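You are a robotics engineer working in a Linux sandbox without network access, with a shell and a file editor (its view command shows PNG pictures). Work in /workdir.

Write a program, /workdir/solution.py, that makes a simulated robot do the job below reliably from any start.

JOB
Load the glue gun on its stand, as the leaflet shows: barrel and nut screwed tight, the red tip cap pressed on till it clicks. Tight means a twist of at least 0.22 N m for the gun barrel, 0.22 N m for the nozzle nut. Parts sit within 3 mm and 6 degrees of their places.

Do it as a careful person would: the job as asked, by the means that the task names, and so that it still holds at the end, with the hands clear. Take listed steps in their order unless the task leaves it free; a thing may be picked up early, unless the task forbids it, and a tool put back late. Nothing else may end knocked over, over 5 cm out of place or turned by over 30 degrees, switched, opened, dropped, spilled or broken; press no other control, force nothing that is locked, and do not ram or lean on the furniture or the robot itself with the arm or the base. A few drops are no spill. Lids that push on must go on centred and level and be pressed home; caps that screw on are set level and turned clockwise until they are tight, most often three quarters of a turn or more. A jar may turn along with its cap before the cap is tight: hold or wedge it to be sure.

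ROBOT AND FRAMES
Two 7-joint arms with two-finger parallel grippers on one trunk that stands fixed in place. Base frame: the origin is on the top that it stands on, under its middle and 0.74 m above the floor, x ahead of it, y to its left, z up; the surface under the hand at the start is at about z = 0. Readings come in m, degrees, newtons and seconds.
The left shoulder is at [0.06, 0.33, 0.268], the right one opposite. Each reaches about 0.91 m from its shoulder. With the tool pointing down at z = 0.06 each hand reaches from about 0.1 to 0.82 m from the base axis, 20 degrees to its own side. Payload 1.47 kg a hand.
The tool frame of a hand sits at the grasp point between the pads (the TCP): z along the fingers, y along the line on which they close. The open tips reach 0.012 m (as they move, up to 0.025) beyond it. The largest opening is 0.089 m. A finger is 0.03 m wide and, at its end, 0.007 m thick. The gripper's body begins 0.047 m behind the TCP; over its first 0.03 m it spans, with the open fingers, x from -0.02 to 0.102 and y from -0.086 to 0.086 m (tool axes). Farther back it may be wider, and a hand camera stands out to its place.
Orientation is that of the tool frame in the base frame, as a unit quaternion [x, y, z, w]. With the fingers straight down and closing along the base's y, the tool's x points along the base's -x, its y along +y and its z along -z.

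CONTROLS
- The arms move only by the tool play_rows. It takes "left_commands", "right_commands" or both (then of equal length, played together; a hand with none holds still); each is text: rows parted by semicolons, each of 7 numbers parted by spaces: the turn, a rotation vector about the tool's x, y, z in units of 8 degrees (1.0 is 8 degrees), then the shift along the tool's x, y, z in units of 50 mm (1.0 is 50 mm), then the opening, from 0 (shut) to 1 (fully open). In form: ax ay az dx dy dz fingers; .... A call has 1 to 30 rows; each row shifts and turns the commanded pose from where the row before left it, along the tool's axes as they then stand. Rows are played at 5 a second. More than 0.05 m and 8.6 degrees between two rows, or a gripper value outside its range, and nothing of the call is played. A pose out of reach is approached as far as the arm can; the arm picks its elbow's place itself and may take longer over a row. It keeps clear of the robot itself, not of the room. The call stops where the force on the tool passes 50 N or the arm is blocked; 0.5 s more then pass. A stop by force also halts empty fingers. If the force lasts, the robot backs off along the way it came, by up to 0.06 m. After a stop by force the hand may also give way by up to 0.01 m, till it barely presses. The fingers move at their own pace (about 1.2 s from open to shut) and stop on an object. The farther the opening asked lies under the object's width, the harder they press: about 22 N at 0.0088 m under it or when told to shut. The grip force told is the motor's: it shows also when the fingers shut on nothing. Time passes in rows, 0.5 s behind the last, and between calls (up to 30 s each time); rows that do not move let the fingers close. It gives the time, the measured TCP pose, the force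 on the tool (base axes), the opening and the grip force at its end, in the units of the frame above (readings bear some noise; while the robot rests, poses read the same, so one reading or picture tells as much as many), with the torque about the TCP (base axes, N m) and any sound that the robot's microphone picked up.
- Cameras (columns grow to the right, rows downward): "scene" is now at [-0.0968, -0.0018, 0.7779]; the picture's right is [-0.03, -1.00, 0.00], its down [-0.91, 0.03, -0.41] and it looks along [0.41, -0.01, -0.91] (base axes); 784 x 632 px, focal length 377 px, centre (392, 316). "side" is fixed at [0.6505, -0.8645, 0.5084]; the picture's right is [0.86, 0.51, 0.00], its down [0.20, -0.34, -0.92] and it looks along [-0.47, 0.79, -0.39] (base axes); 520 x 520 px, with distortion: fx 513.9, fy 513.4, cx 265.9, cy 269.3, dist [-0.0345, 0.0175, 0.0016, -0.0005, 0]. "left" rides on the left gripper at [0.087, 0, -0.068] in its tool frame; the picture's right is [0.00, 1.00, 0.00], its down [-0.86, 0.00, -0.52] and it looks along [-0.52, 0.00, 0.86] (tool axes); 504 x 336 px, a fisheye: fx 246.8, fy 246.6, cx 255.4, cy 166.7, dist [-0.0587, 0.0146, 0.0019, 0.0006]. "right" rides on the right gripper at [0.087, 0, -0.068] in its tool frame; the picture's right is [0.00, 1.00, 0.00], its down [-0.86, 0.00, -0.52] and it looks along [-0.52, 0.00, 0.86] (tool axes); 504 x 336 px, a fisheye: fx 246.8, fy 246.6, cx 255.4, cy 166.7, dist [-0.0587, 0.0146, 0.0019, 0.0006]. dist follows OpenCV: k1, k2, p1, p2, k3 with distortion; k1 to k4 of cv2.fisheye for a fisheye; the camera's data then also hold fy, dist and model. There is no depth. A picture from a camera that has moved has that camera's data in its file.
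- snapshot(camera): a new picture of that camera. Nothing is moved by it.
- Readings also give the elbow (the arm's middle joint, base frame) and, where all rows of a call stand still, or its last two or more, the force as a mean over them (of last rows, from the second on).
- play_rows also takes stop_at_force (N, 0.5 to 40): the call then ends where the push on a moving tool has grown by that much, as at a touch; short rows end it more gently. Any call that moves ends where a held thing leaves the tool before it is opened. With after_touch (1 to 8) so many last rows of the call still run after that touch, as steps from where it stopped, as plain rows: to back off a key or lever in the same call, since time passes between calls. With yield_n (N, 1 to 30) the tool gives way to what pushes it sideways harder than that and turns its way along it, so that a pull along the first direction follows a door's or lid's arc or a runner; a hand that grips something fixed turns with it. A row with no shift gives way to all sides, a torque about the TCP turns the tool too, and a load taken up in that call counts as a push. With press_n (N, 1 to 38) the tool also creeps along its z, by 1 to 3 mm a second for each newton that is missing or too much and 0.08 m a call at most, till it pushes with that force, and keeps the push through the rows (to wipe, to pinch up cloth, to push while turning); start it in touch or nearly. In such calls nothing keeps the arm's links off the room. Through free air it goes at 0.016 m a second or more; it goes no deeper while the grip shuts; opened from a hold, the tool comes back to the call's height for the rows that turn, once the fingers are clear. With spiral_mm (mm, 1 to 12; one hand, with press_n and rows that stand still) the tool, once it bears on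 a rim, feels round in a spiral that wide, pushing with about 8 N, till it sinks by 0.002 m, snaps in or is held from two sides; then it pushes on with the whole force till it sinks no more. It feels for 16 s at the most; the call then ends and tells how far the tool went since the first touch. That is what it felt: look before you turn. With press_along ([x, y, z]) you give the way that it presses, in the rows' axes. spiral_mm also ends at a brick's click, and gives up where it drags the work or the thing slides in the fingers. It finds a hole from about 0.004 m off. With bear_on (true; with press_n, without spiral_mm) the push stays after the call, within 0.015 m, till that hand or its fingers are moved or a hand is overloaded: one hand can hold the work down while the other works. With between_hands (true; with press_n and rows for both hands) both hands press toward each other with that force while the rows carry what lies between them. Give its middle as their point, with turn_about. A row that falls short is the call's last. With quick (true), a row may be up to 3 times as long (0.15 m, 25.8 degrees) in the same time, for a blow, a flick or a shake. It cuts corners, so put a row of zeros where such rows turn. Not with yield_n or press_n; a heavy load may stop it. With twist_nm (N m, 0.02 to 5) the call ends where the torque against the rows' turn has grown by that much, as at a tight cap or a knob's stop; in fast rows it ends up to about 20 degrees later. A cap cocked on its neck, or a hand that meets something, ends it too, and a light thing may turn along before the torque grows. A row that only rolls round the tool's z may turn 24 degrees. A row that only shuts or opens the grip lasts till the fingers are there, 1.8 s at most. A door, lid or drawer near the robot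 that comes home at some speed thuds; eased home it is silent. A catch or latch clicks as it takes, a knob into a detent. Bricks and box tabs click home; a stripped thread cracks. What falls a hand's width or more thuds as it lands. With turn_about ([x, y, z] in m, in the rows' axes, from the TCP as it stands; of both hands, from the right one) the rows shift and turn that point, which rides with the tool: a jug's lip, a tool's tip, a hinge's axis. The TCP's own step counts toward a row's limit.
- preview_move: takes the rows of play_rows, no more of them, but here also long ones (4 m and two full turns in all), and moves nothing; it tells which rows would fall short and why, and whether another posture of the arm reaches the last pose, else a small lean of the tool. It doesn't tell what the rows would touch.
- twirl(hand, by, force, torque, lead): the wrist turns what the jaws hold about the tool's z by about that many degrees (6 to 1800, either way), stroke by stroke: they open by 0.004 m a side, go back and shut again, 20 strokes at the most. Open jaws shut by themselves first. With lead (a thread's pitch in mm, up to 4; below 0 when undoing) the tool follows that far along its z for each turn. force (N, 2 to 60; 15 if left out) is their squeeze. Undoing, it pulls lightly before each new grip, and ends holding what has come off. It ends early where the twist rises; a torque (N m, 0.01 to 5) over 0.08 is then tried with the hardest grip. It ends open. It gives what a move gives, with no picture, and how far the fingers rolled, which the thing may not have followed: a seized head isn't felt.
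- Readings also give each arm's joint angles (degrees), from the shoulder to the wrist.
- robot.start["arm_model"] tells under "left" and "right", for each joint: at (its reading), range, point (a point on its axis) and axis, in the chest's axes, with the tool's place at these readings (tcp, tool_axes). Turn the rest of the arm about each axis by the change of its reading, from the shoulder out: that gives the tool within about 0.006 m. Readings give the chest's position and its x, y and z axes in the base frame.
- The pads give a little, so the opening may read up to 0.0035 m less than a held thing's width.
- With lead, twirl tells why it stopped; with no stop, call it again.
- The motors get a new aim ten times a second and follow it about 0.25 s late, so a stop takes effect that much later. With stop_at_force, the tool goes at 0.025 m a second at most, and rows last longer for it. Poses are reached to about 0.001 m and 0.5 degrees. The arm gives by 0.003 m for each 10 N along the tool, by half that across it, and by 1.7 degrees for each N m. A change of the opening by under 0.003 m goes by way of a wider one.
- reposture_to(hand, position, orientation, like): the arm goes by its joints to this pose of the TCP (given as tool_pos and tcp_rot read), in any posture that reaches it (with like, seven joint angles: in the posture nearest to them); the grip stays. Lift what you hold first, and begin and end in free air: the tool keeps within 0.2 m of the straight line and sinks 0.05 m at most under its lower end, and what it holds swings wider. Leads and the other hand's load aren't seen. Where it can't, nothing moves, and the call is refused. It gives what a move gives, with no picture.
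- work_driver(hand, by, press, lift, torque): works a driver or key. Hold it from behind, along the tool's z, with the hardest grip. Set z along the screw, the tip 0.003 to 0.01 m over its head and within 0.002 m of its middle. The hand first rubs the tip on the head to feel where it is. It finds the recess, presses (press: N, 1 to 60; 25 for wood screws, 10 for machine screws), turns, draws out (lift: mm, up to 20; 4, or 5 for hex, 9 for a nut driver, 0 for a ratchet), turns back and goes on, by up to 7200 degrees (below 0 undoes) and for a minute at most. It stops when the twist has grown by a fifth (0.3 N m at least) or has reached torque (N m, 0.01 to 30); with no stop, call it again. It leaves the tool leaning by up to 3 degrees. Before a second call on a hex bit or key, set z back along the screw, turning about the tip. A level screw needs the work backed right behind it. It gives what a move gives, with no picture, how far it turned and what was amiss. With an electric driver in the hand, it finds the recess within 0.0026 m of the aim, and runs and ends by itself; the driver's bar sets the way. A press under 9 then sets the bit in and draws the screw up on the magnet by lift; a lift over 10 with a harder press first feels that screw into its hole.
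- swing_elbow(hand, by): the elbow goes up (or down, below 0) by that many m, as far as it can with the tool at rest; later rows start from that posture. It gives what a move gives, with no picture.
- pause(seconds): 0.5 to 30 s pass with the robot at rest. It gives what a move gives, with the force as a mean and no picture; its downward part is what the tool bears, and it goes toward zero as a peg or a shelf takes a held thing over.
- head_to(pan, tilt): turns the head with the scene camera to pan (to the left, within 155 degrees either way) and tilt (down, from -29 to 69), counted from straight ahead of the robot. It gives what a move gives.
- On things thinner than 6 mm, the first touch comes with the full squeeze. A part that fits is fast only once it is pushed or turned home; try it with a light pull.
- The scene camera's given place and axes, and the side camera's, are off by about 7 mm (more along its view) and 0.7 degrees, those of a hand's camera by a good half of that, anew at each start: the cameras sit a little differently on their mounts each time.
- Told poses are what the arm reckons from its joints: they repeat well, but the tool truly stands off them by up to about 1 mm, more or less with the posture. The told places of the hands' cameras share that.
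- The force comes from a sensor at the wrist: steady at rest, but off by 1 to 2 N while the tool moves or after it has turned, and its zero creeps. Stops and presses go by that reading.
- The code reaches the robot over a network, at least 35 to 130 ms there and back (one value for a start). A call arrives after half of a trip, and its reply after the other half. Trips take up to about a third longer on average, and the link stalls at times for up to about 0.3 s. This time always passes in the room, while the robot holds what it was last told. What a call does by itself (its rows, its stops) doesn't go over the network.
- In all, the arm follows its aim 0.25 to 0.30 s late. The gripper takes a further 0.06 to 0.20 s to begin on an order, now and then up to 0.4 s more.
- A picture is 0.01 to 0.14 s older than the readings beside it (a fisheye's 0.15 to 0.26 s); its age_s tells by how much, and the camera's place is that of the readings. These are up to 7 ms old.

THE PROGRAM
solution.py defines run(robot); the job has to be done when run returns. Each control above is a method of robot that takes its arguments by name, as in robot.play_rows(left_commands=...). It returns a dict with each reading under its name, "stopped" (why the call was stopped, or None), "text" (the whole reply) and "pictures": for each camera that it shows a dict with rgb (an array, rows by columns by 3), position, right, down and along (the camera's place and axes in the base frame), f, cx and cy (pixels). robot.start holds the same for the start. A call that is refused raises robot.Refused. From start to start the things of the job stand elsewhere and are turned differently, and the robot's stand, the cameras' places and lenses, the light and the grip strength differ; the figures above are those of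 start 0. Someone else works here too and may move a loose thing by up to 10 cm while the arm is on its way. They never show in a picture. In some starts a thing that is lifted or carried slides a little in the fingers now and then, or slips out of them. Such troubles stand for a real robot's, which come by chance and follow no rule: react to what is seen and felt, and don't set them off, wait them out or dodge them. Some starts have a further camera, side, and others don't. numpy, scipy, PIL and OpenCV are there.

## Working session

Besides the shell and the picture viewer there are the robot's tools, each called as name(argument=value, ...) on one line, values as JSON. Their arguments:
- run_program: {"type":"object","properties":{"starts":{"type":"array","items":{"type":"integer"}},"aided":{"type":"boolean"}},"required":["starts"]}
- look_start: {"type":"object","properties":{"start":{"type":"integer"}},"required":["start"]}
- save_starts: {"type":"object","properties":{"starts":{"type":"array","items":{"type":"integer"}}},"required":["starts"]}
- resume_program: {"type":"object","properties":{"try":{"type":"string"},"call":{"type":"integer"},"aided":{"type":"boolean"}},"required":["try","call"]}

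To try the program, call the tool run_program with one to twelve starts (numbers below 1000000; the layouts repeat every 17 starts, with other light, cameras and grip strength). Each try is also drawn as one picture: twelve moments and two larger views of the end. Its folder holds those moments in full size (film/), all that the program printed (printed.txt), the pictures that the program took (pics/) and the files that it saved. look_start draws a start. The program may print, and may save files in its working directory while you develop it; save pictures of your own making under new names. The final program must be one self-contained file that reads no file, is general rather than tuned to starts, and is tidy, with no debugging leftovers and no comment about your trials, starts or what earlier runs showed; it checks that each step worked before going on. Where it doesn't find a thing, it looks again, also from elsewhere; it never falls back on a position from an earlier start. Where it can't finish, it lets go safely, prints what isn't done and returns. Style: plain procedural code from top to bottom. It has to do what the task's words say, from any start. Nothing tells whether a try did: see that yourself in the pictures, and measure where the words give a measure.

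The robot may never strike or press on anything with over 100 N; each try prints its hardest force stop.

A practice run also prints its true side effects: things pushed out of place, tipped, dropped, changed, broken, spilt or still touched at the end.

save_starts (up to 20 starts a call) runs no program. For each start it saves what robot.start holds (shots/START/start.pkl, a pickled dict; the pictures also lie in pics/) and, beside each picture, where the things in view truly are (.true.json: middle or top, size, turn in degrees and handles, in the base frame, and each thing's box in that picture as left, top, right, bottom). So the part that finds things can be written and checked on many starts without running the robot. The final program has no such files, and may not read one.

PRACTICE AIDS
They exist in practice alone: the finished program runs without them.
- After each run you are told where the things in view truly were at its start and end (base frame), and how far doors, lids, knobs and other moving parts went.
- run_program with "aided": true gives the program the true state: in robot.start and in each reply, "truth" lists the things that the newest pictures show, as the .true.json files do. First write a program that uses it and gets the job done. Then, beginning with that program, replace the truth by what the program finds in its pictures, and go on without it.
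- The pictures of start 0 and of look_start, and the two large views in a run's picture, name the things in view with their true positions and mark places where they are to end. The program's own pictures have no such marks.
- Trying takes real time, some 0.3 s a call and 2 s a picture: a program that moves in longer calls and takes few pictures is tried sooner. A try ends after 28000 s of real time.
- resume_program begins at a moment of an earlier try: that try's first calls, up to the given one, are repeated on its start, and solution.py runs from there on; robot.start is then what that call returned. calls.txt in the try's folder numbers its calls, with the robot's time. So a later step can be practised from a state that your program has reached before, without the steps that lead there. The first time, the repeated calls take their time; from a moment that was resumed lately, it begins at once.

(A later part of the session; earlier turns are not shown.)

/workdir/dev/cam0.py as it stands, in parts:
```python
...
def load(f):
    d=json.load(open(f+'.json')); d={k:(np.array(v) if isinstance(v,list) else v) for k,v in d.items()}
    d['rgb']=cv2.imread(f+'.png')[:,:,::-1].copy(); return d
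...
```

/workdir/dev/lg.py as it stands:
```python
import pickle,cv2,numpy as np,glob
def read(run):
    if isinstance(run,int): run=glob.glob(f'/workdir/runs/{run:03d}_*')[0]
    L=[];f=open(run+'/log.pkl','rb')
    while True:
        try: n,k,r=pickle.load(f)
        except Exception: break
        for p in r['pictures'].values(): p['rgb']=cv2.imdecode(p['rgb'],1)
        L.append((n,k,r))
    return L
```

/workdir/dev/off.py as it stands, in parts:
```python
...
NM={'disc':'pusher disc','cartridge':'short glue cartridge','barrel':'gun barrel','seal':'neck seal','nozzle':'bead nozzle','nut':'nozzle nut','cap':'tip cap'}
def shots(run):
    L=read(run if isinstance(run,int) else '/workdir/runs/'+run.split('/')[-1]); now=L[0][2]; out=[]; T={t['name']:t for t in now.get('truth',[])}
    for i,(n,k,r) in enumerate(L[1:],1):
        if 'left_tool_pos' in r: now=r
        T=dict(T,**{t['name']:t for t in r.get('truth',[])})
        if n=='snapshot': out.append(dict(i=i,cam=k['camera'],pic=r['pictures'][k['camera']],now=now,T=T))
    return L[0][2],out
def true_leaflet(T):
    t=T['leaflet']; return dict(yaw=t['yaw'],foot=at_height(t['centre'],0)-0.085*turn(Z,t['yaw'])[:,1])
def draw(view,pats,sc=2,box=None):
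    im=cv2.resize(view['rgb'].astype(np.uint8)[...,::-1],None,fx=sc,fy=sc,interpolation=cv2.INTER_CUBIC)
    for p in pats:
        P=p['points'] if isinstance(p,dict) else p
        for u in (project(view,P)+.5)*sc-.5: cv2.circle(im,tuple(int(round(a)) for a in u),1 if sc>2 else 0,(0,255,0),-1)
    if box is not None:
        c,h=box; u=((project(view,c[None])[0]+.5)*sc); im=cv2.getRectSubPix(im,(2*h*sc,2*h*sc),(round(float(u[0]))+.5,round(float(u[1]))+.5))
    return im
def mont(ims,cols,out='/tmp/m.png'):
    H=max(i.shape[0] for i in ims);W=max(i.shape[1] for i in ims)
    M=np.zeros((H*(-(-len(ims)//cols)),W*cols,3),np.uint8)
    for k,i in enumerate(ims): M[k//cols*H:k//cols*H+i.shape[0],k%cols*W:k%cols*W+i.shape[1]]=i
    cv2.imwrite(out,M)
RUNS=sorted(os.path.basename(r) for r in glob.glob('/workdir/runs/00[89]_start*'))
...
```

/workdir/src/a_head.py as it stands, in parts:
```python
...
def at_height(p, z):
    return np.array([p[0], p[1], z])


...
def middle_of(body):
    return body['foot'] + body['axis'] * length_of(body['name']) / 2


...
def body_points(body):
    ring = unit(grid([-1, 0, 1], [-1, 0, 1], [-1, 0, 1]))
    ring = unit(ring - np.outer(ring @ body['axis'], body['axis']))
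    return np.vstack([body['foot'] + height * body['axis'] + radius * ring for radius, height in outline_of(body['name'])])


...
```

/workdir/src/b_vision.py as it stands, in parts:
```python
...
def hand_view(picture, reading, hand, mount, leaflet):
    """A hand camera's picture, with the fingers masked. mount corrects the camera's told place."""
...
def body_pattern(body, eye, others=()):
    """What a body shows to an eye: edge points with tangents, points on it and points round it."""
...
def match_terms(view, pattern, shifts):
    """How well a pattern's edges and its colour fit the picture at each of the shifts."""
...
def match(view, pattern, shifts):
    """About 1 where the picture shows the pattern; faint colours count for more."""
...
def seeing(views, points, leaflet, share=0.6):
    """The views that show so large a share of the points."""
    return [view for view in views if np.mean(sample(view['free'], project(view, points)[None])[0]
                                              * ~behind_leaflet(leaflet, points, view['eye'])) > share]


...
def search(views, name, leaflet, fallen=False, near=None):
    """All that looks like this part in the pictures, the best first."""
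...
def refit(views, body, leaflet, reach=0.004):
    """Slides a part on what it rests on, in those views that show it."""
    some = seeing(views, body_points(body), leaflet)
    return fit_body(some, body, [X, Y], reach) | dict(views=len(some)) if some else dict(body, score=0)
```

```bash
cd /workdir && grep -E "^(==|touch|spiral|twirl|hover)" runs/007_start3/printed.txt | cut -c1-330; python3 - <<'EOF'
import sys; sys.path.insert(0,'dev')
from off import *
for run in RUNS:
    L=read('/workdir/runs/'+run); T={}
    for i,(n,k,r) in enumerate(L):
        for t in r.get('truth',[]):
            if t['name'] in T and np.linalg.norm(np.subtract(t['centre'],T[t['name']][0]))>0.003: print(run,T[t['name']],i,t['name'],t['centre'],t['tilt'])
            T[t['name']]=t['centre'],i
EOF
```

```text
== pusher disc p [0.3468, 0.0276, 0.0273] q [0.708, -0.706, 0.0, 0.003] F [-0.6, -1.0, -1.1] T [0.02, -0.12, 0.05] w 0.034 28.2 t 19.2 None {}
hover p [0.2795, -0.1163, 0.0976] q [0.708, -0.706, 0.0, 0.003] F [-0.8, -1.1, -1.6] T [0.03, -0.14, 0.05] w 0.0337 28.4 t 25.3 None {}
touch foot 0.0513 p [0.2805, -0.1159, 0.0786] q [0.708, -0.706, 0.0, 0.002] F [0.7, -0.1, -0.4] T [0.02, 0.0, -0.01] w 0.0337 27.9 t 27.1 stopped in row 1 (right hand): the force on the tool changed by as much as was asked; the commanded pose now lies on the row's line, as far along as the tool got {'stopped in row 1 (right hand
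spiral foot 0.0506 p [0.2807, -0.1159, 0.0779] q [-0.702, 0.713, 0.001, -0.004] F [2.2, 3.3, 3.7] T [0.03, -0.06, 0.0] w 0.0337 27.7 t 44.5 None {'the right tool went since the first touch': [0.0001, -0.0002, -0.0006]}
== short glue cartridge p [0.2476, 0.1119, 0.073] q [-0.707, 0.707, 0.0, -0.001] F [0.0, 0.1, 0.1] T [-0.03, 0.03, 0.0] w 0.0394 26.6 t 57.7 None {}
hover p [0.2795, -0.116, 0.1508] q [-0.707, 0.707, 0.0, -0.001] F [0.2, -0.2, -0.9] T [0.04, 0.04, 0.0] w 0.0394 27.4 t 63.9 None {}
touch foot 0.0522 p [0.2803, -0.1154, 0.1252] q [0.707, -0.707, -0.001, -0.001] F [0.0, 0.6, 1.0] T [-0.04, -0.03, -0.02] w 0.0394 26.9 t 66.0 stopped in row 1 (right hand): the force on the tool changed by as much as was asked; the commanded pose now lies on the row's line, as far along as the tool got {'stopped in row 1 (right
spiral foot 0.0520 p [0.2823, -0.1139, 0.125] q [0.731, -0.683, -0.004, 0.0] F [-3.1, -0.5, 7.1] T [0.08, 0.18, 0.05] w 0.0394 27.0 t 83.3 None {'the right tool went since the first touch': [0.0018, 0.0015, -0.0001]}
== gun barrel p [0.1502, -0.0185, 0.0822] q [0.707, -0.707, 0.0, 0.002] F [0.3, 0.1, 0.3] T [0.0, 0.02, 0.01] w 0.0517 27.3 t 94.7 None {}
hover p [0.2795, -0.1158, 0.2533] q [-0.707, 0.708, 0.001, -0.003] F [0.1, 0.1, -1.0] T [-0.02, 0.03, 0.0] w 0.0517 27.2 t 99.7 None {}
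touch foot 0.0480 p [0.281, -0.1152, 0.1302] q [-0.707, 0.708, -0.002, 0.001] F [3.4, 3.2, -3.7] T [-0.01, -0.04, 0.01] w 0.0513 25.6 t 105.7 stopped in row 4 (right hand): the force on the tool changed by as much as was asked; the commanded pose now lies on the row's line, as far along as the tool got {'stopped in row 4 (right 
spiral foot 0.0478 p [0.2811, -0.1154, 0.13] q [-0.706, 0.708, 0.001, 0.002] F [-0.7, 0.1, 0.7] T [0.14, -0.05, -0.05] w 0.0513 26.1 t 111.1 stopped in row 10 (right hand): it sank and bears again, or is held from two sides; the commanded pose is now the measured one {'the right tool went since the first touch': [0.0, -0.0001, -
twirl p [0.2812, -0.114, 0.1251] q [-0.172, 0.985, -0.003, -0.002] F [0.5, 0.7, 1.0] T [-0.01, 0.08, -0.04] w 0.0643 0.0 t 173.0 None {'fingers rolled': 970.0, 'strokes': 6}
twirl p [0.2809, -0.1145, 0.1244] q [0.735, -0.678, 0.0, 0.002] F [0.2, -0.2, -0.3] T [0.02, 0.03, 0.01] w 0.0649 0.0 t 196.7 the twist at the wrist rose to the torque asked for {'fingers rolled': 85.0, 'strokes': 3}
== neck seal p [0.4597, -0.1801, 0.0489] q [-0.707, 0.707, 0.001, -0.001] F [0.1, -0.1, 0.0] T [0.0, 0.01, 0.01] w 0.0211 27.9 t 207.3 None {}
hover p [0.2802, -0.1156, 0.1962] q [-0.707, 0.707, 0.001, -0.002] F [0.0, -0.2, 0.2] T [0.02, 0.0, 0.0] w 0.0211 27.8 t 213.0 None {}
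touch foot 0.1511 p [0.2808, -0.1148, 0.176] q [-0.707, 0.707, 0.001, -0.002] F [-0.3, 0.1, -0.3] T [-0.01, -0.04, 0.01] w 0.0211 28.1 t 214.9 stopped in row 1 (right hand): the force on the tool changed by as much as was asked; the commanded pose now lies on the row's line, as far along as the tool got {'stopped in row 1 (right
spiral foot 0.1411 p [0.2797, -0.1147, 0.166] q [-0.706, 0.708, -0.009, 0.008] F [-0.8, -0.5, 0.9] T [-0.01, 0.01, 0.01] w 0.0211 28.4 t 223.1 stopped in row 10 (right hand): it sank and bears again, or is held from two sides; the commanded pose is now the measured one {'the right tool went since the first touch': [-0.0015, 0.00
== bead nozzle p [0.5043, -0.3424, 0.0428] q [-0.707, 0.707, 0.0, 0.001] F [-0.1, -0.1, 0.0] T [0.02, -0.02, 0.02] w 0.0122 28.2 t 233.7 None {}
hover p [0.2804, -0.1165, 0.2142] q [-0.706, 0.708, 0.0, 0.001] F [-0.2, -0.3, -0.1] T [0.05, -0.04, 0.01] w 0.0122 27.7 t 239.9 None {}
touch foot 0.1517 p [0.2801, -0.1158, 0.1945] q [-0.707, 0.708, -0.001, 0.002] F [0.3, 0.5, 0.2] T [-0.06, 0.02, -0.02] w 0.0122 27.7 t 241.7 stopped in row 1 (right hand): the force on the tool changed by as much as was asked; the commanded pose now lies on the row's line, as far along as the tool got {'stopped in row 1 (right 
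spiral foot 0.1474 p [0.2802, -0.1126, 0.1902] q [0.711, -0.703, 0.009, 0.009] F [-0.4, -0.4, 1.2] T [-0.03, 0.0, 0.0] w 0.0119 27.6 t 249.9 stopped in row 10 (right hand): it sank and bears again, or is held from two sides; the commanded pose is now the measured one {'the right tool went since the first touch': [-0.0003, 0.003,
== nozzle nut p [0.3864, -0.2637, 0.028] q [-0.707, 0.708, 0.0, 0.001] F [0.1, 0.2, 0.2] T [-0.04, 0.01, -0.01] w 0.034 27.5 t 260.2 None {}
hover p [0.2803, -0.1159, 0.2588] q [-0.706, 0.708, -0.001, 0.001] F [0.2, 0.3, 0.0] T [-0.05, 0.02, 0.0] w 0.0337 27.8 t 265.6 None {}
touch foot 0.1440 p [0.2807, -0.116, 0.172] q [-0.706, 0.708, 0.0, 0.0] F [-0.1, 0.0, 0.1] T [0.01, -0.01, 0.0] w 0.0337 28.0 t 269.8 None {}
spiral foot 0.1406 p [0.2832, -0.1148, 0.1686] q [0.708, -0.706, -0.004, -0.001] F [-1.0, 0.2, 1.4] T [0.02, 0.0, -0.01] w 0.0337 28.1 t 277.9 stopped in row 10 (right hand): it sank and bears again, or is held from two sides; the commanded pose is now the measured one {'the right tool went since the first touch': [0.0017, -0.00
twirl p [0.2811, -0.1144, 0.1689] q [-0.177, 0.984, -0.005, 0.004] F [0.2, 0.7, 1.2] T [0.0, 0.05, -0.04] w 0.0496 0.2 t 356.9 None {'fingers rolled': 970.0, 'strokes': 7}
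twirl p [0.281, -0.1146, 0.1684] q [0.802, -0.597, 0.004, 0.001] F [-0.1, -0.1, -0.3] T [0.01, -0.03, 0.0] w 0.05 0.0 t 383.0 the twist at the wrist rose to the torque asked for {'fingers rolled': 148.0, 'strokes': 3}
== tip cap p [0.5673, -0.135, 0.0285] q [0.708, -0.706, 0.001, -0.002] F [-0.1, -0.1, -0.2] T [0.02, -0.02, 0.0] w 0.0136 28.3 t 395.2 None {}
hover p [0.2797, -0.1159, 0.2601] q [0.708, -0.706, 0.001, -0.002] F [-0.1, 0.2, -0.1] T [-0.02, -0.01, -0.01] w 0.0136 28.0 t 401.2 None {}
touch foot 0.2024 p [0.2805, -0.1152, 0.2309] q [0.708, -0.706, 0.001, -0.002] F [1.3, 1.8, -1.8] T [0.06, -0.03, 0.02] w 0.0136 28.0 t 403.4 stopped in row 1 (right hand): the force on the tool changed by as much as was asked; the commanded pose now lies on the row's line, as far along as the tool got {'heard': 'snap', 'stopped
spiral foot 0.2004 p [0.2809, -0.1143, 0.2289] q [0.708, -0.706, 0.004, 0.006] F [-1.0, 0.0, 0.0] T [0.03, 0.02, 0.01] w 0.0136 28.4 t 417.9 stopped in row 10 (right hand): it sank and bears again, or is held from two sides; the commanded pose is now the measured one {'the right tool went since the first touch': [0.0002, 0.0005,
009_start13 ([0.391, 0.085, 0.009], 31) 32 pusher disc [0.433, 0.004, 0.009] 0
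009_start5 ([0.115, -0.077, 0.009], 32) 33 pusher disc [0.073, -0.124, 0.009] 0
009_start6 ([0.451, -0.127, 0.01], 71) 72 tip cap [0.407, -0.182, 0.01] 0
```

```bash
cd /workdir/dev; cat > t10.py <<'EOF'
from off import *
ims=[]
for run in ['008_start0']:
    st,S=shots(run); s=S[0]; T=dict(S[-1]['T'],**s['T']); M,G=pickle.load(open(f'/workdir/runs/{run}/cal.pkl','rb'));t0=time.time()
    L=true_leaflet(T)
    V=[hand_view(s['pic'],s['now'],s['cam'],M[s['cam']],L) for s in S[1:11]]
    for n in ('cartridge','nozzle'):
        b=dict(name=n,foot=at_height(T[NM[n]]['centre'],0),axis=Z)
        for v in seeing(V,body_points(b),L):
            p=body_pattern(b,v['eye']);print(n,np.ravel(match_terms(v,p,np.zeros((1,3)))),match(v,p,np.zeros((1,3))))
            ims.append(draw(v,[p],3,(middle_of(b),45)))
        print(refit(V,b,L),search(V,n,L,near=b['foot'])[:1])
import cProfile;cProfile.run("search(V[:2],'barrel',L,near=b['foot'])",sort='tottime')
mont(ims,6)
EOF
python3 t10.py | head -40
```

```text
cartridge [0.44 0.27 0.  ] [0.4]
cartridge [0.4  0.11 0.  ] [0.16]
cartridge [0.37 0.31 0.  ] [0.42]
cartridge [0.49 0.44 0.  ] [0.71]
{'name': 'cartridge', 'foot': array([0.2 , 0.07, 0.  ]), 'axis': array([0., 0., 1.]), 'score': np.float64(0.4610439356635394), 'views': 4} [{'name': 'cartridge', 'foot': array([0.2 , 0.07, 0.  ]), 'axis': array([0., 0., 1.]), 'score': np.float64(0.46122230761004734), 'views': 4}]
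nozzle [0.38 0.28 0.  ] [0.38]
nozzle [0.27 0.48 0.06] [0.49]
nozzle [0.42 0.28 0.  ] [0.41]
nozzle [0.26 0.85 0.05] [0.71]
nozzle [0.51 0.28 0.  ] [0.47]
nozzle [0.42 0.99 0.01] [1.02]
nozzle [0.24 0.61 0.  ] [0.6]
{'name': 'nozzle', 'foot': array([ 0.43, -0.13,  0.  ]), 'axis': array([0., 0., 1.]), 'score': np.float64(0.5876833160365702), 'views': 7} [{'name': 'nozzle', 'foot': array([ 0.43, -0.13,  0.  ]), 'axis': array([0., 0., 1.]), 'score': np.float64(0.5876833160365702), 'views': 7}]
         92002 function calls (91942 primitive calls) in 1.031 seconds

   Ordered by: internal time

   ncalls  tottime  percall  cumtime  percall filename:lineno(function)
      459    0.483    0.001    0.526    0.001 b_vision.py:4(project)
       77    0.200    0.003    0.842    0.011 b_vision.py:196(match_terms)
      382    0.089    0.000    0.089    0.000 {remap}
     2178    0.046    0.000    0.046    0.000 {method 'reduce' of 'numpy.ufunc' objects}
      459    0.036    0.000    0.042    0.000 _polynomial_impl.py:711(polyval)
       77    0.032    0.000    0.153    0.002 b_vision.py:149(body_pattern)
       77    0.024    0.000    0.054    0.001 b_vision.py:139(hidden_by)
     1464    0.014    0.000    0.022    0.000 function_base.py:26(linspace)
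     2166    0.006    0.000    0.006    0.000 {method 'astype' of 'numpy.ndarray' objects}
      459    0.006    0.000    0.006    0.000 numeric.py:98(zeros_like)
      385    0.005    0.000    0.005    0.000 {built-in method numpy._core._multiarray_umath.interp}
     1078    0.005    0.000    0.009    0.000 _linalg.py:2623(norm)
      362    0.004    0.000    0.005    0.000 _stride_tricks_impl.py:340(_broadcast_to)
      350    0.003    0.000    0.011    0.000 _methods.py:117(_mean)
      154    0.003    0.000    0.011    0.000 numeric.py:1556(cross)
      871    0.003    0.000    0.011    0.000 a_head.py:58(unit)
      211    0.003    0.000    0.003    0.000 a_head.py:62(turn)
       70    0.003    0.000    0.006    0.000 b_vision.py:127(behind_leaflet)
      462    0.003    0.000    0.005    0.000 _shape_base_impl.py:1211(tile)
      924    0.003    0.000    0.004    0.000 numeric.py:1420(normalize_axis_tuple)
     2522    0.002    0.000    0.002    0.000 {built-in method numpy.array}
      350    0.002    0.000    0.003    0.000 _methods.py:75(_count_reduce_items)
```

```bash
cd /workdir/dev; cat > t10.py <<'EOF'
from off import *
ims=[]
for run,ks in [('008_start0',(1,3,6,8,10,13)),('009_start9',(19,20))]:
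    st,S=shots(run); s=S[0]; T=dict(S[-1]['T'],**s['T']); M,G=pickle.load(open(f'/workdir/runs/{run}/cal.pkl','rb'));t0=time.time()
    L=true_leaflet(T)
    for k in ks:
        s=S[k];v=hand_view(s['pic'],s['now'],s['cam'],M[s['cam']],L)
        ims+=[cv2.cvtColor(np.clip(v['warm']*1500+100,0,255).astype(np.uint8),8),(np.dstack([v['colours'][c] for c in ('table','pale','cream')])*255).astype(np.uint8)]
mont([i[:,12:-12] for i in ims],4)
EOF
python3 t10.py | head -40
```

```text
(no output)
```

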